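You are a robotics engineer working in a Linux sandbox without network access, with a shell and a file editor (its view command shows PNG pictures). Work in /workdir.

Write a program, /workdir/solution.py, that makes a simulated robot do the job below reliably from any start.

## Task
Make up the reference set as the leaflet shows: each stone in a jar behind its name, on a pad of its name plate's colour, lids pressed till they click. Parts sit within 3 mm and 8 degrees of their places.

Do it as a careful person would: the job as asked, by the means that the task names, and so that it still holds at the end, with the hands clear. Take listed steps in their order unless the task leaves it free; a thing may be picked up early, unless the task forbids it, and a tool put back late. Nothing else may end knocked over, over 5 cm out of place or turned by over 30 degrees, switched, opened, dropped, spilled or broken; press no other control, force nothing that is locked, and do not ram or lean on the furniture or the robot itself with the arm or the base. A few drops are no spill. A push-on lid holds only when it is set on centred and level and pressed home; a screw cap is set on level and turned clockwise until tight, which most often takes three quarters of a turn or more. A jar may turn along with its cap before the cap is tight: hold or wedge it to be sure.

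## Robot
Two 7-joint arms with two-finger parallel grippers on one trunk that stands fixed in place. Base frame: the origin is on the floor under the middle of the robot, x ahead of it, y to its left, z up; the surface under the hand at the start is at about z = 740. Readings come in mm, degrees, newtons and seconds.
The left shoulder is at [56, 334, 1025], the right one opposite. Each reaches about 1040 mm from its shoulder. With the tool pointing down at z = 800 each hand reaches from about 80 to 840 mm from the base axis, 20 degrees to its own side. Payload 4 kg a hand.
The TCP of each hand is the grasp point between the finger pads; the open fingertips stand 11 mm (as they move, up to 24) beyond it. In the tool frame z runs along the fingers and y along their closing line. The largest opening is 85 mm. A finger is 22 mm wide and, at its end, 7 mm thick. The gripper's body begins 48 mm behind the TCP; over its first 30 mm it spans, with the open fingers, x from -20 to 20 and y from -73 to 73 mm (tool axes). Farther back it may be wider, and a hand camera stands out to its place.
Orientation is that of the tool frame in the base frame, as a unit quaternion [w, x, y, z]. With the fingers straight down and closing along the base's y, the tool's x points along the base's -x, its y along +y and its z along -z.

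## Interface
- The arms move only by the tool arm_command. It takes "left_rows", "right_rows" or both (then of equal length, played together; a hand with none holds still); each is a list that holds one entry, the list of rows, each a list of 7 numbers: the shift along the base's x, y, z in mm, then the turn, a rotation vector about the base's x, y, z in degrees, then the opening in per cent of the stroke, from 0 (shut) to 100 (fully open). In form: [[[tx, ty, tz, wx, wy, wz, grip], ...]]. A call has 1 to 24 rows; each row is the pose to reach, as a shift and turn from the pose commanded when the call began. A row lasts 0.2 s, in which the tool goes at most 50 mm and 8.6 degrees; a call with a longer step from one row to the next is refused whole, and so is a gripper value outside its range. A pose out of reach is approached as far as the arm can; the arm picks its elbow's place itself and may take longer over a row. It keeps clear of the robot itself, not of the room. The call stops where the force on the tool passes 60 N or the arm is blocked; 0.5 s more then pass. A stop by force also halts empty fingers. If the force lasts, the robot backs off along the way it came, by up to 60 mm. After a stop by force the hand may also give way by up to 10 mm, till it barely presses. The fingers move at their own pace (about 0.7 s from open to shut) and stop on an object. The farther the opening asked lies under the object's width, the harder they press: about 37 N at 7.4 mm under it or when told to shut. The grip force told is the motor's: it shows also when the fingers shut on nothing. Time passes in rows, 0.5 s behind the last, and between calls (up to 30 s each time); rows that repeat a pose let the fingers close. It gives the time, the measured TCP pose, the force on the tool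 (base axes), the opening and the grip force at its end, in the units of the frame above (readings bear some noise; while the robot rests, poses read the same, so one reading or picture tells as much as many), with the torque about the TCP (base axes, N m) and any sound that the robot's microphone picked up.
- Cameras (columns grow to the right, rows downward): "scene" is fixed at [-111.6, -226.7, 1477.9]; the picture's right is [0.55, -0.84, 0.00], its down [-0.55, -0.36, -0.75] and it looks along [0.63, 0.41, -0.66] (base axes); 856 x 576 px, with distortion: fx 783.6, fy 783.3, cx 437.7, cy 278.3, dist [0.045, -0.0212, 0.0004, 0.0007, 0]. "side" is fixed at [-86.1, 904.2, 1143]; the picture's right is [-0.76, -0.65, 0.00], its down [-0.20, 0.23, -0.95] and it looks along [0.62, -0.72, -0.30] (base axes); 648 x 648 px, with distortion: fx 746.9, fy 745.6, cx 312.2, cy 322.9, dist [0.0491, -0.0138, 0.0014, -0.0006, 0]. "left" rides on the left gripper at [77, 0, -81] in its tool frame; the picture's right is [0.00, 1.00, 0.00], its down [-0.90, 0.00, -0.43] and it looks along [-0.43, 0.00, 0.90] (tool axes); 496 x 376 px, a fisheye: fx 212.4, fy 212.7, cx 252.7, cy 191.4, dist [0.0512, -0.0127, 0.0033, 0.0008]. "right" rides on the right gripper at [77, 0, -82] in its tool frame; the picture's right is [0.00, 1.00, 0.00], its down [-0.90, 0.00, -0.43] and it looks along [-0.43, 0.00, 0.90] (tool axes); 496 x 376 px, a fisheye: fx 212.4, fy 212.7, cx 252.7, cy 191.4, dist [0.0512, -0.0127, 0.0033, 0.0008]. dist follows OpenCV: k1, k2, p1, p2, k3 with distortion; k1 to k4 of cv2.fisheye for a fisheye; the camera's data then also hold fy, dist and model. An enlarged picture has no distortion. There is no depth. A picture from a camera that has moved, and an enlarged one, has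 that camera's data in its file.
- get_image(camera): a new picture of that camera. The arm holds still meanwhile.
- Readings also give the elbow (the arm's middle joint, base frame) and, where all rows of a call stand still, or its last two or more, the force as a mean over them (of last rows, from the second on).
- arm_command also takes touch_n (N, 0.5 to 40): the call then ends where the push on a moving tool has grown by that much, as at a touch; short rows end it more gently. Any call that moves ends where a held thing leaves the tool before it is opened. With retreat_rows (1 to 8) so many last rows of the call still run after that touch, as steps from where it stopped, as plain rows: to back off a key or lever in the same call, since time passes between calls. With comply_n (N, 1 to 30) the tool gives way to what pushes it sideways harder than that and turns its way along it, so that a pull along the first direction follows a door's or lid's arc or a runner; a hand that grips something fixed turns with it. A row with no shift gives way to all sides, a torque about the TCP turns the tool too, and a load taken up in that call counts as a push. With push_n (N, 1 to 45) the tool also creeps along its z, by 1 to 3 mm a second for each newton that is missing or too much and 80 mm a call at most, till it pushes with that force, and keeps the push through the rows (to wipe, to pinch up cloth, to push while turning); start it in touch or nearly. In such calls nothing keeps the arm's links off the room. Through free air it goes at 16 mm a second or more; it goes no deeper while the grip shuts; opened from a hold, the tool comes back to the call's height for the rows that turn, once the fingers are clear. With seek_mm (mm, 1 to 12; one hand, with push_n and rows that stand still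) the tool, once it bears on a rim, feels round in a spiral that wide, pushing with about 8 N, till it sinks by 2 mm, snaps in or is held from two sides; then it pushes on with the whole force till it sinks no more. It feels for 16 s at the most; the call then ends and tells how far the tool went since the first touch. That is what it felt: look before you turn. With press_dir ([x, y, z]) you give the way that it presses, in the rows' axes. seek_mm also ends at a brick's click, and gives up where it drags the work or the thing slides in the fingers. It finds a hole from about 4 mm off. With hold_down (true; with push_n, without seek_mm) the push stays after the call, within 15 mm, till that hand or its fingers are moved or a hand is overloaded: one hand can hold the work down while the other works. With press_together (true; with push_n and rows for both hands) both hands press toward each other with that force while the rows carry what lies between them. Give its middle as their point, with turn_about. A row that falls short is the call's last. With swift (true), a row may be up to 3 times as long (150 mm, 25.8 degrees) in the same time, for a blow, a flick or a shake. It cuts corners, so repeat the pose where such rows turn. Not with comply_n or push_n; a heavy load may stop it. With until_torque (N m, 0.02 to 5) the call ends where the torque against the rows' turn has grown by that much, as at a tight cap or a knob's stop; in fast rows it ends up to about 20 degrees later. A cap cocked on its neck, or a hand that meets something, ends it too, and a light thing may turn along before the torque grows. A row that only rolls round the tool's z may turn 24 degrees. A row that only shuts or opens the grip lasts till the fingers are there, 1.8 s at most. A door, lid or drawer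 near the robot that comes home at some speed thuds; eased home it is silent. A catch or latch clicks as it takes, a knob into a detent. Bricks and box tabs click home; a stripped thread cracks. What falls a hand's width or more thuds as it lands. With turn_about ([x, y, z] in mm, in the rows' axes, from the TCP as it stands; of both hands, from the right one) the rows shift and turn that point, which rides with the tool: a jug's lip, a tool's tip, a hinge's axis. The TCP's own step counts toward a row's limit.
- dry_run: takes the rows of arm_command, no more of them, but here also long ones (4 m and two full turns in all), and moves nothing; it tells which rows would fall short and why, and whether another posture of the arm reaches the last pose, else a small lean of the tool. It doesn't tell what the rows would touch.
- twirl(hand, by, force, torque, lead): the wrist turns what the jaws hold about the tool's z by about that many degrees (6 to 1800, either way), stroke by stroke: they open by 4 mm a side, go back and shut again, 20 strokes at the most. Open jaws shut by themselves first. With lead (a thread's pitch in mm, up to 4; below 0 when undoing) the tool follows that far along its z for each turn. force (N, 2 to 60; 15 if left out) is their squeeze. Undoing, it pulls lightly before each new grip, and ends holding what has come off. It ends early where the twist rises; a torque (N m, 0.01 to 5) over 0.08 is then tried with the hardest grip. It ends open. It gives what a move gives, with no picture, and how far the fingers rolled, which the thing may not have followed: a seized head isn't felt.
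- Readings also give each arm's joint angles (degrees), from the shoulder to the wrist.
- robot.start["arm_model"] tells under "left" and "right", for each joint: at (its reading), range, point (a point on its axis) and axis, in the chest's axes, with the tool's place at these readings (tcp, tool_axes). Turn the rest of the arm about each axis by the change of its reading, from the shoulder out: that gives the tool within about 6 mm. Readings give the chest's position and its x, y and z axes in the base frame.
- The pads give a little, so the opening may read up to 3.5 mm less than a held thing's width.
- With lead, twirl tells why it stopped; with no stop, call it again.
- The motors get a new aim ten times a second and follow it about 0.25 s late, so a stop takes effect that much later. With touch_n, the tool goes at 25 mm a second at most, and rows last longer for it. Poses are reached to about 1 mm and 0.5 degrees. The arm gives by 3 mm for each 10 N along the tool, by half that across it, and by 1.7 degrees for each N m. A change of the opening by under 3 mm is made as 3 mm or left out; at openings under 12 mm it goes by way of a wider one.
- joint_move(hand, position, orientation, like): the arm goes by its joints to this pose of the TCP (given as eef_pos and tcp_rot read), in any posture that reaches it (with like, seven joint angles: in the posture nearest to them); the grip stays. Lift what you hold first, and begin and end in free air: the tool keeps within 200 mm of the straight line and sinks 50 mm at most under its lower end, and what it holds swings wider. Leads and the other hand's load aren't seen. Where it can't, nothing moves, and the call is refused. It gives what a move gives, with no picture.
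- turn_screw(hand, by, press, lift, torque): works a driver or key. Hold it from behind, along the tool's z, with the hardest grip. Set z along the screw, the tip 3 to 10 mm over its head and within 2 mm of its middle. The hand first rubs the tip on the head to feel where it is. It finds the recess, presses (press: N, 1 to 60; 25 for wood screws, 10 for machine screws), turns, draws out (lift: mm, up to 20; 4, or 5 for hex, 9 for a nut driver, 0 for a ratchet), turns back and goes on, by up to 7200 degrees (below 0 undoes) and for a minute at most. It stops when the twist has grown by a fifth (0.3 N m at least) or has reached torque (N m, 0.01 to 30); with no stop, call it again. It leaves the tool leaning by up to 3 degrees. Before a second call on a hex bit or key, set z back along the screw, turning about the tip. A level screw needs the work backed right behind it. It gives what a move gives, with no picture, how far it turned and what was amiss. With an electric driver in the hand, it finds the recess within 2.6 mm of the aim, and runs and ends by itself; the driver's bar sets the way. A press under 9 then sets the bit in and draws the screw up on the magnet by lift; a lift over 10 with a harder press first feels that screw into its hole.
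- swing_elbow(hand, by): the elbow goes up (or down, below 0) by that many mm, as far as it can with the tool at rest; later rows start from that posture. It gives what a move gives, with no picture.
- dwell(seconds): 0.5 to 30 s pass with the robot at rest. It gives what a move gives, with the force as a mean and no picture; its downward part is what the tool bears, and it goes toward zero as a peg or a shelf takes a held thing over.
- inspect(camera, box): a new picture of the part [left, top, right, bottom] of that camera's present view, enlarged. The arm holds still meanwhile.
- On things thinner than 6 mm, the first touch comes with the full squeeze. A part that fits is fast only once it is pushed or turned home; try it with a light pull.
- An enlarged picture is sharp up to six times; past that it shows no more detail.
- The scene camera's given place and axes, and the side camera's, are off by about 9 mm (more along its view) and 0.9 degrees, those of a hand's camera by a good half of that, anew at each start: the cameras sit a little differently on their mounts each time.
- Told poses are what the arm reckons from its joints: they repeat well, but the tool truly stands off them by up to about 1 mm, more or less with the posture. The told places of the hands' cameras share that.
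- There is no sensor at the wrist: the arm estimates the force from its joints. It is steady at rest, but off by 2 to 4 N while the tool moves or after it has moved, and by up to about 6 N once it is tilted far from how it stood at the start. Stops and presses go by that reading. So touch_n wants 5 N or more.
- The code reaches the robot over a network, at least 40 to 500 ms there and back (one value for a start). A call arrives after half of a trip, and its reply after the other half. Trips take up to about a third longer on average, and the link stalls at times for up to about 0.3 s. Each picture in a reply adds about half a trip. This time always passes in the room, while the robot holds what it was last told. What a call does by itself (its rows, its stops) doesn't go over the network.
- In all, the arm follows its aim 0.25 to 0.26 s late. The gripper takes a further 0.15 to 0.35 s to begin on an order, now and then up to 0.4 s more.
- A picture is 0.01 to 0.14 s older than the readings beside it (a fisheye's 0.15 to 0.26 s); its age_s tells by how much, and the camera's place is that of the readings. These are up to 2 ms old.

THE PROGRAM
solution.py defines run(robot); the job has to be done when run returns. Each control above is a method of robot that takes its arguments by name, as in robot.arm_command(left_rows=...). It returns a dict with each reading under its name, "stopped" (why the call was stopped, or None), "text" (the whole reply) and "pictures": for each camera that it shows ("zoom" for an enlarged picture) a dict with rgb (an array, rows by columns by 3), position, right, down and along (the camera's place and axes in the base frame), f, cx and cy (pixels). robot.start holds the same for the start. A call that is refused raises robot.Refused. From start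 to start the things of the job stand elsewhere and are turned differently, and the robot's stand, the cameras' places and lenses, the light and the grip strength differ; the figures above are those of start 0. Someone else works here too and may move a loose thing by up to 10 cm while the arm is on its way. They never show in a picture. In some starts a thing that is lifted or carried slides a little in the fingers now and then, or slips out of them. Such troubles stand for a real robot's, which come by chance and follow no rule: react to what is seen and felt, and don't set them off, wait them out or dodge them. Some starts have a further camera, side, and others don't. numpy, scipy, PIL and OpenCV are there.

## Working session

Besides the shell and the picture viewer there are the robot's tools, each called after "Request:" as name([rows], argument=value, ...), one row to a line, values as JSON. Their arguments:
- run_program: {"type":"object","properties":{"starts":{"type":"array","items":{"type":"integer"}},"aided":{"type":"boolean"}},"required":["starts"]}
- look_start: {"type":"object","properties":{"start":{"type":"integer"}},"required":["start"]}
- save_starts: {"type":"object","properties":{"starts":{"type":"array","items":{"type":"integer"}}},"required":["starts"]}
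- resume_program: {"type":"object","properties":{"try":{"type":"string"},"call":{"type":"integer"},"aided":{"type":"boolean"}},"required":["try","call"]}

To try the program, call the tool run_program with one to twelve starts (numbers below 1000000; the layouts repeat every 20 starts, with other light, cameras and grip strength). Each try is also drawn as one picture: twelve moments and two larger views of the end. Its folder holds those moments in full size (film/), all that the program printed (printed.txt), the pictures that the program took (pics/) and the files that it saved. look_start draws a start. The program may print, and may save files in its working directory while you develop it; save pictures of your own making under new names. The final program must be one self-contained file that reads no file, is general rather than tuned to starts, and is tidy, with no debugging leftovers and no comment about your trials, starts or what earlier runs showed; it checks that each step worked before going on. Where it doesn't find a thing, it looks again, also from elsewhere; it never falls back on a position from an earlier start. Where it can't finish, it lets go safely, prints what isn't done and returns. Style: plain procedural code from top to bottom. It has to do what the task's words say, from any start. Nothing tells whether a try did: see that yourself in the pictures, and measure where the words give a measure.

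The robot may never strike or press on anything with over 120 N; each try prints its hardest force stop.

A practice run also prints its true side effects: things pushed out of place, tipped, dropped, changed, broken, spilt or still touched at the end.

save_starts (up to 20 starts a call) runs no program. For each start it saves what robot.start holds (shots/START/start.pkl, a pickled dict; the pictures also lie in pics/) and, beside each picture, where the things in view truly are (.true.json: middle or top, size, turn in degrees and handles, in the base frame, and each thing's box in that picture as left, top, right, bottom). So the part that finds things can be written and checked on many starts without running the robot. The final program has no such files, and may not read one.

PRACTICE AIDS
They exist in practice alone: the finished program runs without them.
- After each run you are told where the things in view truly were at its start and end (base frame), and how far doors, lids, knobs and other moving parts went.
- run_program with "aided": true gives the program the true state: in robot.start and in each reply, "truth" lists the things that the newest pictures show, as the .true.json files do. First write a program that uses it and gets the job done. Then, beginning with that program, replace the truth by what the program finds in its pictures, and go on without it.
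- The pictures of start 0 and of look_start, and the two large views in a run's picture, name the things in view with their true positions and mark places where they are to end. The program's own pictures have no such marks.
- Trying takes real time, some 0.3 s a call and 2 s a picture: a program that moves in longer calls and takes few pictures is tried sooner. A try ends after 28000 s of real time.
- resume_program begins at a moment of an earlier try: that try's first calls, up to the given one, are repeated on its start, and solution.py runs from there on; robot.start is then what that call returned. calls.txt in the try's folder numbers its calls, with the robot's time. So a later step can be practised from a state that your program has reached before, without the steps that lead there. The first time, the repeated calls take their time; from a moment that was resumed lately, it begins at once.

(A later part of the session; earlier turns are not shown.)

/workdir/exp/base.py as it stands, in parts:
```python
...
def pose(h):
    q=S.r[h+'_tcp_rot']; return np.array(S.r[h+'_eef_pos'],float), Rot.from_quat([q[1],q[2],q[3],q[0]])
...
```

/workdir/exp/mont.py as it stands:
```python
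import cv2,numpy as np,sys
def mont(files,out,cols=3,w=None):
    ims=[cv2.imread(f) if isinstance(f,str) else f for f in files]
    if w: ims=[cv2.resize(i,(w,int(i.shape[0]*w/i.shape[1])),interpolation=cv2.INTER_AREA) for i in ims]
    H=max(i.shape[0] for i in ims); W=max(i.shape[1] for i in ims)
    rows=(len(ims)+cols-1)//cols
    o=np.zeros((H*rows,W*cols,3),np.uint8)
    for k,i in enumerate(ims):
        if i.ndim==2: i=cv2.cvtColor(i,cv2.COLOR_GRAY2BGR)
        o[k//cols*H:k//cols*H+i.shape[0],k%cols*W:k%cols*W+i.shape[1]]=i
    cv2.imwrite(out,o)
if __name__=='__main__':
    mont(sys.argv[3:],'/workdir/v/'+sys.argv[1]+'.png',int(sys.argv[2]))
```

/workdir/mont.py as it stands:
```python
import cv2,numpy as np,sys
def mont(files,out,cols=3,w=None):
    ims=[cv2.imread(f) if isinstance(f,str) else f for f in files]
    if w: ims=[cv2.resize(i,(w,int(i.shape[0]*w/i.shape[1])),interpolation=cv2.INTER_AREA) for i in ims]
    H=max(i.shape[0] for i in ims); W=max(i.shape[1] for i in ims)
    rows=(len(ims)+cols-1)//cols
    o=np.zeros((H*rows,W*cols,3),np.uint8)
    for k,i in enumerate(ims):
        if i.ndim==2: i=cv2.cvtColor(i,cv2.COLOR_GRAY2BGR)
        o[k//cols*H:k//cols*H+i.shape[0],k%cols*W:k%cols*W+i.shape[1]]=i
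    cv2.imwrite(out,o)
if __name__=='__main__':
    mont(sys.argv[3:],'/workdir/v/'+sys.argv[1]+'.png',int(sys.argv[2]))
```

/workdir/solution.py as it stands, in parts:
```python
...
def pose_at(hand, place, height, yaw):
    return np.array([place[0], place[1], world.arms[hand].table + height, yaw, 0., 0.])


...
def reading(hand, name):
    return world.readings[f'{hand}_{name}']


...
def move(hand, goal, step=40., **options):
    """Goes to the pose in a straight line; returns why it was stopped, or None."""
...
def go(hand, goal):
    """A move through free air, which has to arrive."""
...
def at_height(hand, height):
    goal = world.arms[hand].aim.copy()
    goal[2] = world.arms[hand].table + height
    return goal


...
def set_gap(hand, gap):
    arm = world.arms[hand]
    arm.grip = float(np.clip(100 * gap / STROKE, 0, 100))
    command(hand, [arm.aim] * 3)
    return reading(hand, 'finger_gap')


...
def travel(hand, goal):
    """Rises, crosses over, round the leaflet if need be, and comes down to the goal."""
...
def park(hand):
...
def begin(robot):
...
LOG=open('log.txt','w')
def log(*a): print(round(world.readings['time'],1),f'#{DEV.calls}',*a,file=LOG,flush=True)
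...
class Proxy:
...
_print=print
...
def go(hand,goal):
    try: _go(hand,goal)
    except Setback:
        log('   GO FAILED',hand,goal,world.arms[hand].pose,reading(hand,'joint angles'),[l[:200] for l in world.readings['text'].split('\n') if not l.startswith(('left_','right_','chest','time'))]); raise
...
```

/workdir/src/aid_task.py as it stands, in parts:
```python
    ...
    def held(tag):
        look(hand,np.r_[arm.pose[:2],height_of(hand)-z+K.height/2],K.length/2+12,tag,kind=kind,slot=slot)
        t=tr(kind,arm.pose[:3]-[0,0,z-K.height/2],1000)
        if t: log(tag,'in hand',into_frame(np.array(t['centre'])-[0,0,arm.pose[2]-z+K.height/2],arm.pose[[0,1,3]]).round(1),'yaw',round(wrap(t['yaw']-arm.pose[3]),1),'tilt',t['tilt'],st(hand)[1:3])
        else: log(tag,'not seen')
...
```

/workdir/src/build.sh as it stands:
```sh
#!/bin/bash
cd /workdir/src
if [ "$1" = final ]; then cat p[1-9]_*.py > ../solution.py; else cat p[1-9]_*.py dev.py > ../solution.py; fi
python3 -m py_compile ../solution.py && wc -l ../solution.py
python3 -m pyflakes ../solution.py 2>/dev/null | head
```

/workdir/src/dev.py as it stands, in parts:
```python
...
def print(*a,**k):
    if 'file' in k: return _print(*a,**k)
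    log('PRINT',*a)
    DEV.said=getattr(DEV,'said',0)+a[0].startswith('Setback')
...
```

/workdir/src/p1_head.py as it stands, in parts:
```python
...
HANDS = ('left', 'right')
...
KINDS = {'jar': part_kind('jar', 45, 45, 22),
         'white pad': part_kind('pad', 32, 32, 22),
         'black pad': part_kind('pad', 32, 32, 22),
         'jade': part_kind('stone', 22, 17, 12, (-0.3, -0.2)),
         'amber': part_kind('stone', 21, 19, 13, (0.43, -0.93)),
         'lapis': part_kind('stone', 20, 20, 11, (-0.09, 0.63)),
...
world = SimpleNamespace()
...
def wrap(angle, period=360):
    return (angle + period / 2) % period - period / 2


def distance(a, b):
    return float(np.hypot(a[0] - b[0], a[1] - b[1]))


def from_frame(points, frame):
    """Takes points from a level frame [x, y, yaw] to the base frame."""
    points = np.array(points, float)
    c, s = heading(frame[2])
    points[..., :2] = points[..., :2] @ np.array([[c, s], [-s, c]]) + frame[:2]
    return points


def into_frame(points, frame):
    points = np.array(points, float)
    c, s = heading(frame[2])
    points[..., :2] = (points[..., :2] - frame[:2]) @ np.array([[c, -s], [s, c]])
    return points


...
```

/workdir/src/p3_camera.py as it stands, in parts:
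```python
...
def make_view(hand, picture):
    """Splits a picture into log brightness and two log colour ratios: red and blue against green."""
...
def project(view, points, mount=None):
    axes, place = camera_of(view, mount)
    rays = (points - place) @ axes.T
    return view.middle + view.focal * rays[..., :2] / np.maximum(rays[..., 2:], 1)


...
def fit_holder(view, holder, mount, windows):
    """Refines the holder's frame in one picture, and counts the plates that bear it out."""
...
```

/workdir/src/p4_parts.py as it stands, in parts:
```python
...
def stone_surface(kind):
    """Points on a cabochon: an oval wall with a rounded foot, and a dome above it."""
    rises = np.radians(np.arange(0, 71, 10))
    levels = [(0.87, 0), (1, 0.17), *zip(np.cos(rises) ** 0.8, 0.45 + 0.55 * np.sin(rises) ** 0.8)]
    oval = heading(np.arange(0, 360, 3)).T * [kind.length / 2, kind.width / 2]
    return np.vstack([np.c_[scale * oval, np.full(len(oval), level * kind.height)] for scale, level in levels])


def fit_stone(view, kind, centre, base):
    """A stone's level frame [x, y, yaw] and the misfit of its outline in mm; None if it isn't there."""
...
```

```bash
cd /workdir; for s in 0 1 3 15 17 19; do echo "#### $s"; grep -E "calibrate|table|ready|joints|end cpu|Setback|TILTED|JOINT|FAILED|stopped|thud|TAKE|survey [1-9]" runs/017_start$s/log.txt | cut -c1-170 | sed 's/PRINT Setback//' | awk '{k=$0; sub(/^[^ ]* [^ ]* /,"",k); if(k==p){n++}else{print}; p=k}'; done
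```

```text
#### 0
74.1 #44 calibrate left True [ 5.83 -2.42 -4.39 -0.43 -0.08 -0.44] [422.56 215.73 238.33]
90.1 #49 table left 740.0
133.9 #72 calibrate right True [1.27 1.64 4.11 0.21 0.35 0.27] [422.46 216.64 238.35]
146.3 #76 table right 740.0
146.3 #76 ready [729.14 208.96  -8.  ] 16 aga[468,-31] amb[581,145] bla[575,297] bla[617,357] jad[524,-59] jar[441,441] jar[470,544] jar[576,542] jar[514,411] lap[429,39]
249.9 #133    TILTED [('gem jar', [413.0, 183.0, 795.0], 8)]
275.8 #140 : the jar is no longer in the hand
410.2 #185 : the jar would not go into its place
590.7 #257    stopped stopped in row 2 (left hand): it sank and bears again, or is held from two sides; the commanded pose is now th
675.7 #282 : the jar would not go into its place
881.3 #361    stopped stopped in row 2 (left hand): it sank and bears again, or is held from two sides; the commanded pose is now th
945.7 #378 : the jar would not go into its place
1231.4 #477 survey 1
1294.1 #505 : what looked like a jar is a lid
1357.8 #538 joints (array([-64.9,  11.3, -67.8,  43.7,   0.8,  31.3, -99.4]), array([ 30.6,  56.1,  -2.6, 130.4,  44.4,  97. , 157.9])) (array([-34.6,  13.4, -38.6,  26.5
1357.8 #538 end cpu 29
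#### 1
54.6 #44 calibrate left True [ 3.48 -2.85 -1.14 -0.21 -0.35  0.09] [493.48 128.37 159.08]
64.2 #48 table left 739.8
99.3 #71 calibrate right True [ 4.32  0.31  0.41 -0.16  0.37  0.28] [493.38 128.51 159.04]
107.5 #75 table right 740.0
107.5 #75 ready [783.58 219.37  -7.5 ] 16 aga[485,-39] amb[423,-11] bla[701,140] bla[681,272] jad[632,-81] jar[456,316] jar[547,376] jar[573,501] jar[624,384] lap[622,-39
160.6 #111    stopped stopped in row 5 (left hand): the held thing left the tool; the commanded pose is now the measured one
162.2 #111    GO FAILED left [520.99 107.56 823.3   19.06   0.     0.  ] [531.8  212.5  823.    27.07   0.14  -0.08] [-10.0, 45.7, -39.4, 94.9, 34.8, 52.4, 110.1] ["left 
162.2 #111 : the left hand was stopped: stopped in row 5 (left hand): the held thing left the tool; the commanded pose is now the measured one
292.3 #215 : the white pad would not go into its place
597.3 #456    TILTED [('agate stone', [395.0, 155.0, 786.0], 4)]
601.5 #460    TILTED [('agate stone', [395.0, 155.0, 786.0], 13)]
601.5 #461  TAKE OUT [394.85 155.1  -27.33]
612.0 #469    TILTED [('agate stone', [399.0, 154.0, 810.0], 12)]
615.1 #473    TILTED [('agate stone', [399.0, 154.0, 786.0], 12)]
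712.0 #548 : the fingers met something on their way down to the lid
794.5 #610 joints (array([-63.7,  10.7, -53.5,  19.6, -11.4,  30.7, -85.2]), array([ 48.6,  74.9,  17.3, 128.9,  40.6,  94.4, 155.3])) (array([-49.8,  18.6, -52.2,  26.7,
794.5 #610 end cpu 36
#### 3
60.8 #44 calibrate left True [-2.68  2.01 -6.56  0.29 -0.05  0.44] [630.5  208.34 269.93]
73.0 #48 table left 741.0
108.4 #71 calibrate right True [ 0.4  -1.89  0.27  0.57 -0.02  0.49] [630.65 208.77 270.04]
108.4 #71 table right 740.0
108.4 #71 ready [778.67 302.41  -2.5 ] 15 aga[525,6] amb[522,180] bla[711,405] bla[719,216] jad[689,26] jar[497,328] jar[523,495] jar[642,432] jar[726,535] lap[647,-4] li
171.4 #112    stopped stopped in row 2 (left hand): it sank and bears again, or is held from two sides; the commanded pose is now th
268.4 #172    stopped stopped in row 3 (left hand): the held thing left the tool; the commanded pose is now the measured one
270.9 #173    stopped stopped in row 4 (left hand): the held thing left the tool; the commanded pose is now the measured one
272.0 #173    GO FAILED left [725.7  148.9  826.3   40.13  -0.07  -0.15] [726.1  149.1  826.5   40.13  -0.21  -0.44] [12.6, 65.3, -9.2, 37.4, 8.5, 77.3, 121.6] ["left joi
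272.0 #173 : the left hand was stopped: stopped in row 4 (left hand): the held thing left the tool; the commanded pose is now the measured one
290.3 #186    stopped stopped in row 3 (left hand): the held thing left the tool; the commanded pose is now the measured one
348.2 #228 : the fingers did not get hold of the white pad
354.0 #232 survey 1
391.3 #252 : no white pad is in sight and in reach
391.3 #252 survey 2
420.7 #271    ['heard: thud']
429.7 #273 : the white pad is not where it was seen
432.3 #275 survey 3
484.0 #305    stopped stopped in row 3 (left hand): the held thing left the tool; the commanded pose is now the measured one
485.9 #305 : the fingers did not get hold of the white pad
491.3 #309    TILTED [('jar pad', [500.0, 270.0, 756.0], 90)]
500.7 #317 : the white pad is not where it was seen
500.7 #317 survey 4
543.8 #345 : the white pad is not where it was seen
543.8 #345 survey 5
594.2 #374 : the white pad is not where it was seen
648.2 #410 : the black pad would not go into its place
674.4 #427    stopped stopped in row 3 (left hand): the held thing left the tool; the commanded pose is now the measured one
715.5 #454 : the black pad would not go into its place
741.8 #471    stopped stopped in row 3 (left hand): the held thing left the tool; the commanded pose is now the measured one
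782.9 #498 : the black pad would not go into its place
809.0 #515    stopped stopped in row 3 (left hand): the held thing left the tool; the commanded pose is now the measured one
850.3 #542 : the black pad would not go into its place
876.6 #559    stopped stopped in row 3 (left hand): the held thing left the tool; the commanded pose is now the measured one
878.6 #560    stopped stopped in row 4 (left hand): the held thing left the tool; the commanded pose is now the measured one
879.8 #560    GO FAILED left [507.9  343.5  830.1  140.01  -0.08  -0.22] [508.   344.   830.9  139.87   0.14  -0.29] [11.2, 34.7, 19.2, 104.4, -15.7, 43.1, 56.4] ["left j
879.8 #560 : the left hand was stopped: stopped in row 4 (left hand): the held thing left the tool; the commanded pose is now the measured one
895.4 #573    stopped stopped in row 3 (left hand): the held thing left the tool; the commanded pose is now the measured one
936.7 #600 : the black pad would not go into its place
962.7 #617    stopped stopped in row 3 (left hand): the held thing left the tool; the commanded pose is now the measured one
964.8 #618    stopped stopped in row 4 (left hand): the held thing left the tool; the commanded pose is now the measured one
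966.0 #618    GO FAILED left [508.5  344.1  830.1  140.01  -0.15  -0.07] [507.9  344.1  830.6  140.01   0.03  -0.25] [12.2, 35.0, 20.8, 104.3, -16.9, 43.6, 57.4] ["left j
966.0 #618 : the left hand was stopped: stopped in row 4 (left hand): the held thing left the tool; the commanded pose is now the measured one
981.9 #631    stopped stopped in row 3 (left hand): the held thing left the tool; the commanded pose is now the measured one
988.5 #633 : the black pad is no longer in the hand
998.4 #639 joints (array([-53.4,  13.1, -39.8,  25.4, -21.2,  33.6, -81. ]), array([ 33.6,  70.3,  39.6, 109.7,  24.3, 102.1, 167.7])) (array([-41.7,  13.6, -43.6,  26.6,
998.4 #639 end cpu 56
#### 15
55.1 #44 calibrate left True [-0.53  4.18 -0.57 -0.19  0.34 -0.31] [407.84 164.67  90.64]
66.6 #48 table left 739.8
101.2 #71 calibrate right True [-2.55  1.38 10.08 -0.33  0.16 -0.29] [408.43 164.38  90.7 ]
112.6 #75 table right 739.0
112.6 #75 ready [732.74 168.98   8.  ] 16 aga[497,-96] amb[489,-36] bla[639,151] bla[639,229] jad[549,-112] jar[425,375] jar[452,459] jar[618,368] lap[659,37] lid[415,-65
276.3 #200    stopped stopped in row 3 (left hand): the held thing left the tool; the commanded pose is now the measured one
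278.2 #201    stopped stopped in row 4 (left hand): the held thing left the tool; the commanded pose is now the measured one
279.5 #201    GO FAILED left [639.2  152.1  828.5   49.8    0.1    0.05] [638.6  152.5  828.2   49.8    0.1    0.05] [23.1, 51.7, 13.0, 67.2, -11.5, 62.5, 120.7] ["left j
279.5 #201 : the left hand was stopped: stopped in row 4 (left hand): the held thing left the tool; the commanded pose is now the measured one
294.2 #214    stopped stopped in row 3 (left hand): the held thing left the tool; the commanded pose is now the measured one
296.2 #214 : the fingers did not get hold of the black pad
300.6 #219    ['heard: thud']
311.2 #227    stopped stopped in row 3 (left hand): the held thing left the tool; the commanded pose is now the measured one
313.1 #228    stopped stopped in row 4 (left hand): the held thing left the tool; the commanded pose is now the measured one
314.3 #228    GO FAILED left [637.9  228.1  829.5   49.9    0.1   -0.21] [637.9  228.7  830.1   49.9   -0.01  -0.26] [14.7, 48.8, 9.6, 72.5, -8.6, 59.2, 126.2] ["left joi
314.3 #228 : the left hand was stopped: stopped in row 4 (left hand): the held thing left the tool; the commanded pose is now the measured one
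318.4 #231 : the black pad is no longer in the hand
333.4 #244    stopped stopped in row 3 (left hand): the held thing left the tool; the commanded pose is now the measured one
339.5 #246 : the black pad is no longer in the hand
370.6 #270 survey 1
446.5 #321    stopped stopped in row 3 (left hand): the held thing left the tool; the commanded pose is now the measured one
729.8 #539 joints (array([-48. ,  10.2, -42.5,  28.4, -41.8,  22.7, -91.1]), array([ 76.4,  67.1,  67.1, 136.2,  26.3,  94.2, 174.3])) (array([-43.1,  13.6, -49.5,  25.8,
729.8 #539 end cpu 31
#### 17
62.2 #44 calibrate left True [  5.07   1.87 -11.82  -0.41   0.2    0.12] [465.02 115.12 179.2 ]
72.7 #48 table left 740.0
111.8 #71 calibrate right True [-2.1   3.25 -8.93  0.1  -0.15 -0.04] [465.39 113.86 179.11]
121.8 #75 table right 740.3
121.8 #75 ready [768.3  163.97 -11.5 ] 17 aga[486,34] amb[508,-9] bla[639,146] bla[653,290] jad[607,30] jar[530,371] jar[556,253] jar[657,359] jar[659,489] lap[576,-47] l
326.5 #215    stopped stopped in row 3 (left hand): the held thing left the tool; the commanded pose is now the measured one
328.5 #216    stopped stopped in row 4 (left hand): the held thing left the tool; the commanded pose is now the measured one
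329.9 #216    GO FAILED left [658.8  236.   828.8   60.    -0.06   0.1 ] [658.9 236.2 829.4  60.    0.    0. ] [-3.4, 54.6, -26.8, 65.9, 24.0, 64.6, 96.3] ["left joints a
329.9 #216 : the left hand was stopped: stopped in row 4 (left hand): the held thing left the tool; the commanded pose is now the measured one
376.1 #250    stopped stopped in row 3 (left hand): the held thing left the tool; the commanded pose is now the measured one
378.0 #250 : the fingers did not get hold of the black pad
437.9 #290 : the black pad would not go into its place
465.0 #307    stopped stopped in row 3 (left hand): the held thing left the tool; the commanded pose is now the measured one
466.4 #308    stopped stopped in row 4 (left hand): the held thing left the tool; the commanded pose is now the measured one
468.2 #308    GO FAILED left [507.9  231.8  829.5   50.05   0.1    0.05] [507.9  232.2  829.8   50.05   0.05  -0.1 ] [-6.6, 39.0, -28.7, 100.8, 24.6, 46.4, 95.9] ["left j
468.2 #308 : the left hand was stopped: stopped in row 4 (left hand): the held thing left the tool; the commanded pose is now the measured one
525.4 #347 : the black pad would not go into its place
551.9 #364    stopped stopped in row 3 (left hand): the held thing left the tool; the commanded pose is now the measured one
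553.8 #365    stopped stopped in row 4 (left hand): the held thing left the tool; the commanded pose is now the measured one
555.5 #365    GO FAILED left [508.2  232.6  829.5   49.8   -0.11  -0.3 ] [507.9  233.   829.5   49.8    0.14  -0.31] [-6.5, 38.9, -28.1, 101.0, 23.8, 46.0, 97.2] ["left j
555.5 #365 : the left hand was stopped: stopped in row 4 (left hand): the held thing left the tool; the commanded pose is now the measured one
613.8 #405 : the black pad would not go into its place
708.7 #466    stopped stopped in row 3 (left hand): the held thing left the tool; the commanded pose is now the measured one
751.0 #493 : the black pad would not go into its place
769.9 #502 joints (array([-57.9,  10. , -42. ,  28. , -17.2,  32.8, -81.3]), array([ 58.8,  62.9,  27.4, 118.2,  34.4,  95. , 160.7])) (array([-52.2,  23.9, -53.8,  27. ,
769.9 #502 end cpu 37
#### 19
68.5 #44 calibrate left True [ 0.77 -3.16 -9.17 -0.77 -0.57 -0.  ] [509.9  141.47 271.84]
81.7 #48 table left 739.9
122.7 #71 calibrate right True [-2.19 -5.81 -8.83 -0.19  0.12  0.27] [510.69 141.7  271.85]
134.9 #75 table right 741.9
134.9 #75 ready [727.92  83.38   3.5 ] 16 aga[495,-127] amb[581,-87] bla[630,110] bla[628,258] jad[417,-57] jar[480,334] jar[556,401] jar[621,329] jar[377,383] lap[547,-3
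731.0 #455 joints (array([-32. ,  10.3, -16.5,  29.7, -30.5,  19. , -72. ]), array([ 59.7,  65.8,  47.4, 129.6,  10.9,  93.4, 171.9])) (array([-59.4,  26.1, -74.3,  25.2,
731.0 #455 end cpu 24
```

```bash
cd /workdir; grep -B1 " table " runs/017_start*/log.txt | grep lower | cut -d/ -f2- | cut -c1-120; grep -v look_round runs/017_start17/log.txt | awk '$1>315 && $1<480' | cut -c1-175
```

```text
017_start0/log.txt-88.2 #48    lower short 11.8 h49.0 gap 0.0/26.5 F[-1.6, 2.0, 1.3]
017_start0/log.txt-144.4 #75    lower short 11.8 h49.0 gap 0.0/30.2 F[0.4, 0.0, 1.5]
017_start1/log.txt-62.9 #47    lower short 11.6 h48.8 gap 0.0/27.1 F[-1.3, -0.2, 1.1]
017_start1/log.txt-106.1 #74    lower short 11.8 h49.0 gap 0.0/28.1 F[1.2, -3.1, 2.8]
017_start15/log.txt-65.2 #47    lower short 11.6 h48.8 gap 0.0/19.2 F[-2.7, 4.1, 0.4]
017_start15/log.txt-111.2 #74    lower short 10.8 h48.0 gap 0.0/28.3 F[-0.2, -0.3, 2.3]
017_start17/log.txt-71.1 #47    lower short 11.8 h49.0 gap 0.0/30.4 F[0.3, 0.7, 1.3]
017_start17/log.txt-120.3 #74    lower short 12.1 h49.3 gap 0.0/30.7 F[0.0, 1.8, 2.0]
017_start19/log.txt-80.0 #47    lower short 11.7 h48.9 gap 0.0/21.7 F[-1.7, 0.4, 0.0]
017_start19/log.txt-133.4 #74    lower short 13.7 h50.9 gap 0.0/29.3 F[-0.2, -1.2, 0.5]
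017_start3/log.txt-71.7 #47    lower short 12.8 h50.0 gap 0.0/25.7 F[-0.3, 1.3, 0.2]
320.8 #211    measure v67 [-0.71  1.5   0.  ] score 0.50 (array([-0.94,  0.34,  0.  ]), 152.0, 0)
324.8 #213    lower short -0.6 h34.8 gap 46.1/0.0 F[0.3, 0.4, 1.8]
326.5 #215    stopped stopped in row 3 (left hand): the held thing left the tool; the commanded pose is now the measured one
328.5 #215  grip h34.8 gap 30.4/1.8 F[-0.9, 0.0, -0.5] [0.36 0.   0.  ]
328.5 #216    stopped stopped in row 4 (left hand): the held thing left the tool; the commanded pose is now the measured one
329.9 #216    GO FAILED left [658.8  236.   828.8   60.    -0.06   0.1 ] [658.9 236.2 829.4  60.    0.    0. ] [-3.4, 54.6, -26.8, 65.9, 24.0, 64.6, 96.3] ["left joints allow 
329.9 #216 PRINT Setback: the left hand was stopped: stopped in row 4 (left hand): the held thing left the tool; the commanded pose is now the measured one
334.4 #220 == white pad 2
334.4 #220  pick left white pad [665.02 228.36]
340.6 #225    measure v70 [ 1.13 -0.02  0.  ] score 0.50 (array([ 0.86, -1.17,  0.  ]), 159.0, 0)
344.6 #227    lower short -0.1 h35.3 gap 46.4/0.0 F[0.6, 0.4, -0.4]
348.0 #229  grip h35.9 gap 27.5/3.1 F[-0.6, 0.4, 2.4] [-0.33  0.    0.  ]
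352.1 #232    holder v71 True 1 [ 0.27  0.01 -0.18]
352.1 #232  hold [-0.33  0.    0.  ] h89.8 gap 27.5/3.4 F[-0.4, 1.0, -2.4]
356.1 #234    lower short -0.3 h62.6 gap 27.5/3.9 F[-0.5, -0.9, 2.5]
356.1 #235    holder v72 True 3 [ 0.01  0.04 -0.01]
361.1 #239    holder v73 True 4 [-0.19 -0.02  0.21]
361.1 #240    measure v74 [-0.02 -0.26  0.  ] score 0.27 (array([ 0.01, -0.7 ,  0.  ]), 151.0, 0)
361.1 #240 == black pad 3
361.1 #240  pick left black pad [655.14 290.17]
370.2 #246    measure v76 [0.5  1.65 0.  ] score 0.47 (array([0.46, 1.2 , 0.  ]), -99.0, 0)
374.4 #248    lower short -0.4 h35.0 gap 46.4/0.1 F[-0.1, 1.0, 0.1]
376.1 #250    stopped stopped in row 3 (left hand): the held thing left the tool; the commanded pose is now the measured one
378.0 #250 PRINT Setback: the fingers did not get hold of the black pad
384.5 #255 == black pad 3
384.5 #255  pick left black pad [653.91 290.94]
389.1 #259    measure v79 [0.  0.9 0. ] score 0.50 (array([0.14, 0.06, 0.  ]), -98.0, 0)
393.2 #261    lower short -0.4 h35.0 gap 46.7/0.1 F[-1.3, -0.1, 0.6]
396.8 #263  grip h35.7 gap 28.0/3.3 F[-1.1, 0.1, -0.1] [-0.03  0.    0.  ]
401.2 #266    holder v80 False 0 [ 0.41  0.01 -0.08]
405.7 #269 find_holder left [465.12 115.25 179.21] True [464.76 115.29 179.24] ([465.0, 115.0, 752.0], 179.0, 0)
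412.1 #273    holder v82 False 0 [ 0.62 -0.03 -0.08]
416.5 #276 find_holder left [464.76 115.29 179.24] True [464.92 115.32 179.23] ([465.0, 115.0, 752.0], 179.0, 0)
422.7 #280    holder v84 False 0 [ 0.66 -0.17 -0.05]
427.1 #283 find_holder left [464.92 115.32 179.23] True [464.57 115.23 179.25] ([465.0, 115.0, 752.0], 179.0, 0)
433.5 #287    holder v86 False 0 [ 1.    0.21 -0.04]
437.9 #290 find_holder left [464.57 115.23 179.25] True [464.74 115.4  179.27] ([465.0, 115.0, 752.0], 179.0, 0)
437.9 #290 PRINT Setback: the black pad would not go into its place
437.9 #290  put_down left [508. 232.]
448.2 #295    lower short 0.3 h35.5 gap 28.0/3.5 F[-0.8, -1.1, 2.6]
451.7 #297 == black pad 3
451.7 #297  pick left black pad [508. 232.]
459.0 #303    measure v89 [-0.5   0.35  0.  ] score 0.48 (array([-0.5 , -0.19,  0.  ]), -98.0, 0)
463.2 #305    lower short 0.2 h35.6 gap 45.6/0.1 F[-1.6, -0.3, 1.5]
465.0 #307    stopped stopped in row 3 (left hand): the held thing left the tool; the commanded pose is now the measured one
466.4 #307  grip h35.5 gap 30.7/2.3 F[-0.4, -0.8, 0.3] [-0.12  0.    0.  ]
466.4 #308    stopped stopped in row 4 (left hand): the held thing left the tool; the commanded pose is now the measured one
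468.2 #308    GO FAILED left [507.9  231.8  829.5   50.05   0.1    0.05] [507.9  232.2  829.8   50.05   0.05  -0.1 ] [-6.6, 39.0, -28.7, 100.8, 24.6, 46.4, 95.9] ["left joints
468.2 #308 PRINT Setback: the left hand was stopped: stopped in row 4 (left hand): the held thing left the tool; the commanded pose is now the measured one
472.8 #312 == black pad 3
472.8 #312  pick left black pad [508.23 231.88]
477.3 #316    measure v92 [-0.6  0.3  0. ] score 0.49 (array([-1.2 , -0.89,  0.  ]), -96.0, 0)
```

```bash
cd /workdir; grep -v look_round runs/017_start0/log.txt | awk '$1>228 && $1<420' | cut -c1-165; echo; grep -v look_round runs/017_start1/log.txt | awk '$1>580 && $1<630' | cut -c1-165
```

```text
236.3 #127    measure v41 [0.44 0.17 0.  ] score 0.39 (array([-0.15,  0.56,  0.  ]), -93.0, 0)
241.5 #129    lower short 0.1 h33.6 gap 58.8/0.1 F[-1.2, 0.4, 0.0]
244.2 #130  grip h33.9 gap 44.9/36.3 F[-1.4, 0.6, 0.2] [-0.43  0.    0.  ]
249.9 #133    TILTED [('gem jar', [413.0, 183.0, 795.0], 8)]
249.9 #133    holder v42 True 2 [-0.27 -0.27  0.01]
249.9 #134    measure v43 [-1.48 -1.93  0.  ] score 0.17 (array([-0.7,  0.2, -5.7]), -97.0, 8)
249.9 #134  hold [-2.43 -0.17  0.  ] h83.6 gap 42.0/19.0 F[-0.4, 1.7, 0.6]
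253.7 #136    lower short 13.9 h61.8 gap 35.5/0.1 F[-0.2, 1.0, 1.1]
272.8 #138    lower short 12.6 h60.5 gap 36.0/0.1 F[-0.1, 1.1, 2.8]
275.8 #140 PRINT Setback: the jar is no longer in the hand
281.1 #144 == jar 2
281.1 #144  pick left jar [576.51 540.35]
290.1 #149    measure v46 [ 0.64 -0.2   0.  ] score 0.40 (array([ 1.17, -0.38,  0.  ]), -103.0, 0)
295.3 #151    lower short 0.0 h33.5 gap 58.8/0.1 F[0.1, 1.6, 1.3]
298.0 #152  grip h33.7 gap 44.9/35.9 F[-0.9, 1.0, 1.9] [-0.16  0.    0.  ]
303.1 #155    holder v47 True 2 [ 0.02 -0.18  0.  ]
303.1 #156    measure v48 [0.05 0.19 0.  ] score 0.26 (array([ -0.3,   0.6, -33.5]), -84.0, 0)
303.1 #156  hold [0.17 0.09 0.  ] h83.2 gap 44.9/36.1 F[0.4, 2.1, 0.8]
309.6 #159    lower short 6.3 h54.0 gap 44.0/32.8 F[-0.9, 0.4, 1.9]
328.6 #161    lower short 5.9 h53.6 gap 44.0/32.9 F[-1.0, 0.8, 1.2]
332.0 #164    holder v49 True 2 [ 0.23 -0.28  0.11]
332.0 #165    measure v50 None score 0.09 (array([ 0.2, -0.3, 17.9]), -98.0, 0)
332.0 #165  hold [0.17 0.09 0.  ] h83.8 gap 44.0/33.2 F[-0.3, 2.2, 0.1]
336.9 #167    lower short 5.9 h53.6 gap 44.0/33.0 F[-1.0, 1.2, 1.4]
355.9 #169    lower short 5.7 h53.4 gap 44.0/33.4 F[-0.2, 1.2, 1.5]
359.1 #172    holder v51 True 2 [ 0.21 -0.07 -0.02]
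359.1 #173    measure v52 None score 0.10 (array([-0.4,  0.3, 18.4]), -98.0, 0)
359.1 #173  hold [0.17 0.09 0.  ] h83.3 gap 44.0/33.3 F[-1.0, 1.8, 0.2]
364.0 #175    lower short 6.2 h53.9 gap 44.0/33.6 F[-0.6, 1.4, 2.4]
383.1 #177    lower short 6.1 h53.8 gap 44.0/32.8 F[-0.6, 1.5, 4.5]
386.4 #180    holder v53 True 2 [0.12 0.05 0.02]
386.4 #181    measure v54 None score 0.10 (array([  0.2,   0.3, -34.1]), 31.0, 0)
386.4 #181  hold [0.17 0.09 0.  ] h83.8 gap 44.0/32.8 F[0.2, 2.2, -0.1]
391.1 #183    lower short 5.7 h53.4 gap 44.0/33.1 F[-0.5, 2.6, 2.6]
410.2 #185    lower short 5.8 h53.5 gap 44.0/33.3 F[0.5, 1.2, 2.1]
410.2 #185 PRINT Setback: the jar would not go into its place
410.2 #185  put_down left [508. 152.]
418.7 #189    lower short -0.4 h32.8 gap 44.0/33.0 F[0.1, 1.9, 2.1]

581.9 #444    measure v131 [-0.96 -0.55 37.29] score 0.08 (array([-1.07, -0.93,  0.  ]), 38.0, 0)
584.7 #446    measure v132 [ 0.32 -0.13 38.41] score 0.08 (array([-0.11, -0.38,  0.  ]), 38.0, 0)
588.5 #448    lower short 0.0 h25.3 gap 28.3/0.0 F[-1.0, -0.2, 2.0]
590.3 #449  grip h25.5 gap 16.0/18.9 F[-1.0, -0.2, 1.9] [0.08 0.   0.  ]
594.2 #452    holder v133 True 2 [-0.07 -0.36  0.03]
594.2 #453    measure v134 [  3.07  -1.47 157.48] score 0.35 (array([-0.1, -0.2,  0.1]), -29.0, 0)
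594.2 #453  hold [-3.39  0.27 -1.54] h88.4 gap 15.5/18.2 F[-1.7, -0.4, 0.2]
597.3 #455    lower short 0.3 h65.3 gap 15.5/18.9 F[-1.0, -1.7, 2.4]
597.3 #456    TILTED [('agate stone', [395.0, 155.0, 786.0], 4)]
597.3 #456    holder v135 True 2 [-0.07  0.   -0.04]
601.5 #460    TILTED [('agate stone', [395.0, 155.0, 786.0], 13)]
601.5 #460    holder v136 True 2 [0.62 0.26 0.01]
601.5 #461    measure v137 [ -3.07   0.86 -27.33] score 0.17 (array([-2.92,  0.76,  2.  ]), -28.0, 13)
601.5 #461  TAKE OUT [394.85 155.1  -27.33]
607.9 #465    lower short 0.6 h65.4 gap 23.9/0.0 F[-1.5, -0.6, 1.0]
609.7 #466  grip h65.1 gap 16.0/16.9 F[-1.9, -1.1, 1.2] [0.27 0.   0.  ]
612.0 #469    TILTED [('agate stone', [399.0, 154.0, 810.0], 12)]
612.0 #469    holder v138 True 2 [-0.32  0.32 -0.03]
612.0 #470    measure v139 [ -0.49   0.12 159.19] score 0.45 (array([ 1. , -0.2,  1.1]), -22.0, 12)
612.0 #470  hold [0.5  0.07 0.29] h90.0 gap 16.0/17.3 F[-1.0, -0.9, 0.1]
615.1 #472    lower short -0.2 h66.4 gap 16.0/17.0 F[-1.3, -1.7, 0.4]
615.1 #473    TILTED [('agate stone', [399.0, 154.0, 786.0], 12)]
615.1 #473    holder v140 True 2 [-0.26 -0.38  0.01]
619.3 #477    holder v141 True 2 [0.2  0.28 0.02]
619.3 #478    measure v142 [ -0.11   0.29 -21.32] score 0.03 (array([0.46, 0.54, 0.  ]), -22.0, 0)
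619.3 #478 == lid 0
619.3 #478  pick left lid [700.81  12.54]
627.3 #484    measure v144 [-0.15 -0.3   0.  ] score 0.46 None
```

```bash
cd /workdir/src; cat > off2.py <<'E'
import glob,pickle,time,sys,os
for f in sorted(glob.glob('/workdir/src/p[1-9]_*.py')): exec(compile(open(f).read(),f,'exec'))
sys.path.insert(0,'/workdir')
from mont import mont
np.set_printoptions(suppress=True,linewidth=250,precision=2)
def load(f):
    d=pickle.load(open(f,'rb')); s=d['state']
    world.holder,world.leaflet,world.layers=s['holder'],s['leaflet'],s['layers']; world.parts=[SimpleNamespace(**p) for p in s['parts']]
    world.arms={h:SimpleNamespace(**s['arms'][h]) for h in HANDS}
    p=dict(d['pic']); p['rgb']=cv2.imdecode(p['rgb'],1)
    v=make_view(d['hand'],p); v.d=d; v.name=f.split('runs/')[1].replace('_start','s')[:-4]; v.rgb=p['rgb']; v.bgr=p['rgb'][...,::-1].copy(); return v
def V(run,start,n): return load(glob.glob(f'/workdir/runs/{run:03d}_start{start}/v{n:03d}_*.pkl')[0])
def files(runs,tag): return sorted(f for r in runs for f in glob.glob(f'/workdir/runs/{r:03d}_*/v*_{tag}.pkl'))
NAMES={'jar':'gem jar','white pad':'jar pad','black pad':'jar pad','lid':'jar lid'}
def tr(v,kind,c=None):
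    L=[t for t in v.d['truth'] if NAMES.get(kind,kind) in t['name']]
    if not L: return None
    if c is None: return L[0]
    return min(L,key=lambda t:np.linalg.norm((np.array(t['centre'])-[0,0,740])[:len(c)]-c))
def th(v):
    t=tr(v,'holder'); return None if t is None else np.r_[t['centre'][:2],t['yaw']]
def show(L,cols=4,w=400,out='a'):
    ims=[]
    for v in L:
        if isinstance(v,tuple): v=V(*v)
        im=v.bgr.copy(); cv2.putText(im,v.name,(4,18),0,.55,(0,255,255),1); ims.append(im)
    mont(ims,f'/workdir/v/{out}.png',cols,w)
E
python3 - <<'E'
from off2 import *
L=[]
for a in ((17,17,80),(17,17,71),(17,0,45),(17,0,46)):
    v=V(*a)
    if 'holder' in v.name:
        f=fit_holder(v,world.holder,world.arms[v.hand].mount,(4,2,1)); print(v.name,f.plates,np.bincount(f.match.groups))
        for p in f.match.found: cv2.circle(v.bgr,tuple(p.round().astype(int).tolist()),1,(0,0,255),-1)
    L.append(v)
show(L,4,450)
E
```

```text
017s17/v080_holder_in_place 0 [ 0  3 38 34 48]
017s17/v071_holder_in_place 1 [  5  35  30  70 162]
```

View /workdir/v/a.png

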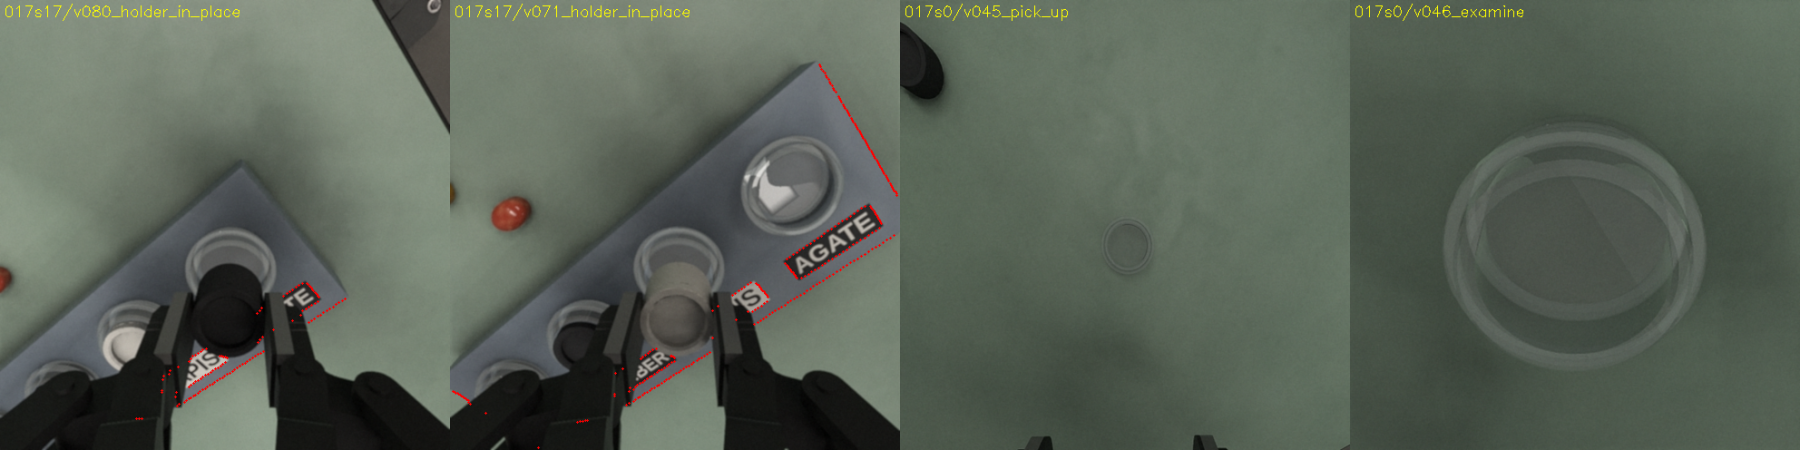

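```bash
cd /workdir/src; python3 - <<'E'
from off2 import *
L=[];R={}
for f in files([17],'check_hold'):
    v=load(f); a=world.arms[v.hand]; K=KINDS[a.held.name]; base=a.pose[2]-a.table-a.held.below; tool=a.pose[[0,1,3]]
    t=tr(v,a.held.name,np.r_[tool[:2],base+K.height/2])
    if t is None or distance(t['centre'],tool)>8 or abs(t['centre'][2]-740-base-K.height/2)>12: continue
    o=into_frame(t['centre'][:2],tool); dz=t['centre'][2]-740-base-K.height/2
    if K.family=='stone':
        fr,e=fit_stone(v,K,tool,base); m=into_frame(fr[:2],tool)
        print(v.name[:12],a.held.name,'true',o,round(dz,1),round(wrap(t['yaw']-tool[2],180)),t['tilt'],'meas',m,round(wrap(fr[2]-tool[2],180),1),round(e,2))
        if e>.25:
            for p in project(v,from_frame(stone_surface(K)+[0,0,base],fr))[::7]: cv2.circle(v.bgr,tuple(p.round().astype(int).tolist()),1,(0,255,0),-1)
            L.append(v)
    elif abs(dz)>1.6 or t['tilt']>1 or np.abs(o).max()>1.5: print(v.name[:12],a.held.name,o,round(dz,1),t['tilt'])
show(L[:4],4,400)
E
cat ../runs/009_*/log.txt ../runs/011_*/log.txt | grep "held in hand" | sed 's/.*in hand \[//; s/\].*tilt//; s/(/ /; s/,.*//' | awk '($3<-1.5 && $3>-20) || $4>1 || ($1*$1>2.5 && $1*$1<100)'
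```

```text
017s0/v043_c jar [-0.31  0.66] -5.7 8
017s1/v111_c jade true [ 0.33 -0.3 ] 0.2 -1 0 meas [-0.06  0.33] -0.1 0.2
017s1/v119_c amber true [0.52 0.31] 0.6 0 0 meas [0.42 0.4 ] -0.1 0.16
017s1/v126_c lapis true [ 0.05 -0.41] -0.5 -8 0 meas [0.22 0.16] 30.5 0.31
017s1/v134_c agate true [0.02 0.22] 0.1 -8 0 meas [-3.39  0.27] -1.5 0.35
017s1/v139_c agate true [-1.   -0.17] 1.1 -1 12 meas [0.5  0.07] 0.3 0.45
017s15/v104_ jade true [ 0.5  -0.21] 0.2 0 0 meas [-0.05  0.33] 0.2 0.16
017s15/v112_ amber true [ 0.7  -0.41] 0.6 -1 0 meas [0.43 0.39] -0.4 0.16
017s15/v119_ lapis true [-0.4 -0.5] -0.6 57 0 meas [-0.38  0.32] -82.7 0.28
017s15/v127_ agate true [0.7  0.09] 0.0 1 0 meas [0.02 0.36] -0.1 0.19
017s19/v082_ jade true [-0.81 -0.17] -0.2 0 0 meas [-0.39  0.17] -0.5 0.19
017s19/v090_ amber true [-0.52 -0.78] -0.6 0 0 meas [-0.47  0.07] 0.4 0.17
017s19/v097_ lapis true [-0.6   0.12] 0.4 83 0 meas [-0.3   0.08] -32.2 0.27
017s19/v105_ agate true [-0.41 -0.39] -0.1 0 0 meas [-0.32  0.19] 0.9 0.2
 1.6  0.1 -0.1 0  45.6
-0.4 -0.2 -1.6 0  25.6
 0.4 -0.5 -2.1 0  25.9
```

View /workdir/v/a.png

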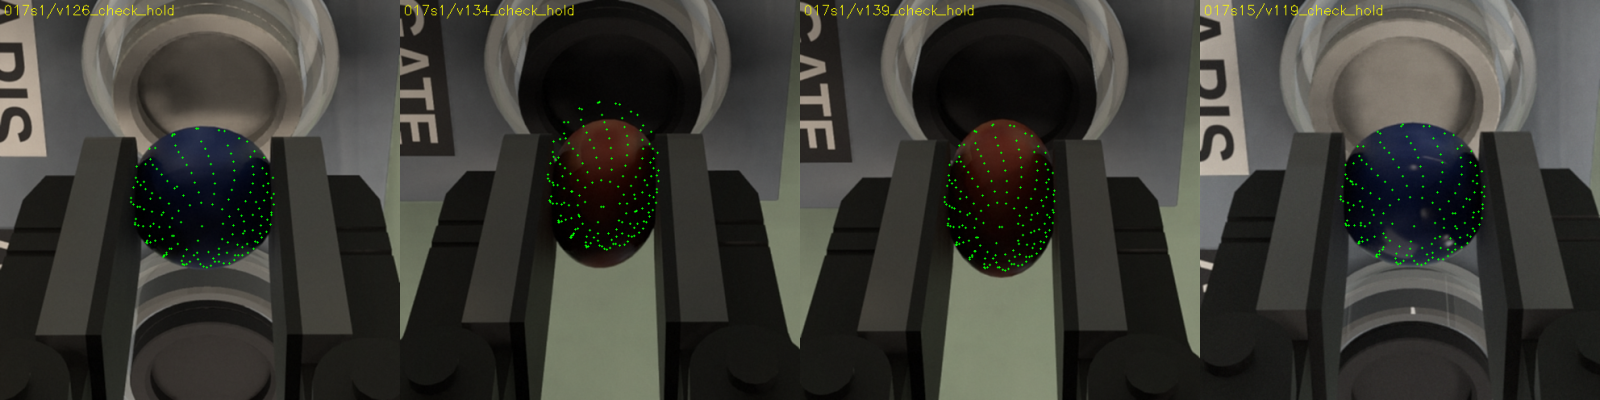

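```bash
cd /workdir/src; ./build.sh; cat >> ../solution.py <<'E'
def run(robot):
    begin(Proxy(robot)); h='left'; arm=world.arms[h]; rng=np.random.default_rng(0)
    pads=[np.array(t['centre'][:2],float) for t in robot.start['truth'] if 'pad' in t['name']]
    pads.sort(key=lambda p:p[0]); park('right')
    S={'27':[[27]],'24':[[24]],'34,27':[[34],[27]],'34,24':[[34],[24]],'ramp25':[[37,34,31,28,25,25]],'31,27r':[[31],[27],[27]],'29,24':[[29],[24]]}
    def pad(p): 
        t=min([t for t in world.readings['truth'] if 'pad' in t['name']],key=lambda t:distance(t['centre'],p)); return t
    p=pads.pop(0); fresh=True
    for k in range(63):
        name=list(S)[k%len(S)]
        try:
            arm.grip=100*46/85
            if fresh: travel(h,pose_at(h,p,100,30)); world.robot.get_image(camera=h); fresh=False
            go(h,pose_at(h,p,35.4,30)+np.r_[rng.normal(0,.6,2),0,0,0,0]); stops=0
            for call in S[name]:
                r=world.robot.arm_command(left_rows=[[[0,0,0,0,0,0,g/.85] for g in (call if len(call)>1 else call*3)]]); world.readings.update(r); stops+=bool(r['stopped']); arm.grip=call[-1]/.85
            a=(reading(h,'finger_gap'),reading(h,'finger_force')); t0=pad(p)
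            stops2=bool(move(h,at_height(h,60))); t=pad(p)
            _print(name,stops,stops2,*a,reading(h,'finger_gap'),reading(h,'finger_force'),*into_frame(np.array(t['centre'])-[0,0,arm.pose[2]-24.4],arm.pose[[0,1,3]]).round(1),t['tilt'],t0['tilt'],file=LOG)
            move(h,at_height(h,35.8)); set_gap(h,46); t=pad(p)
            if t['tilt']>5 or distance(t['centre'],p)>5:
                if not pads: break
                p=pads.pop(0); fresh=True
            else: p=np.array(t['centre'][:2],float)
        except Setback as e: log(e)
E
```

```text
1322 ../solution.py
```

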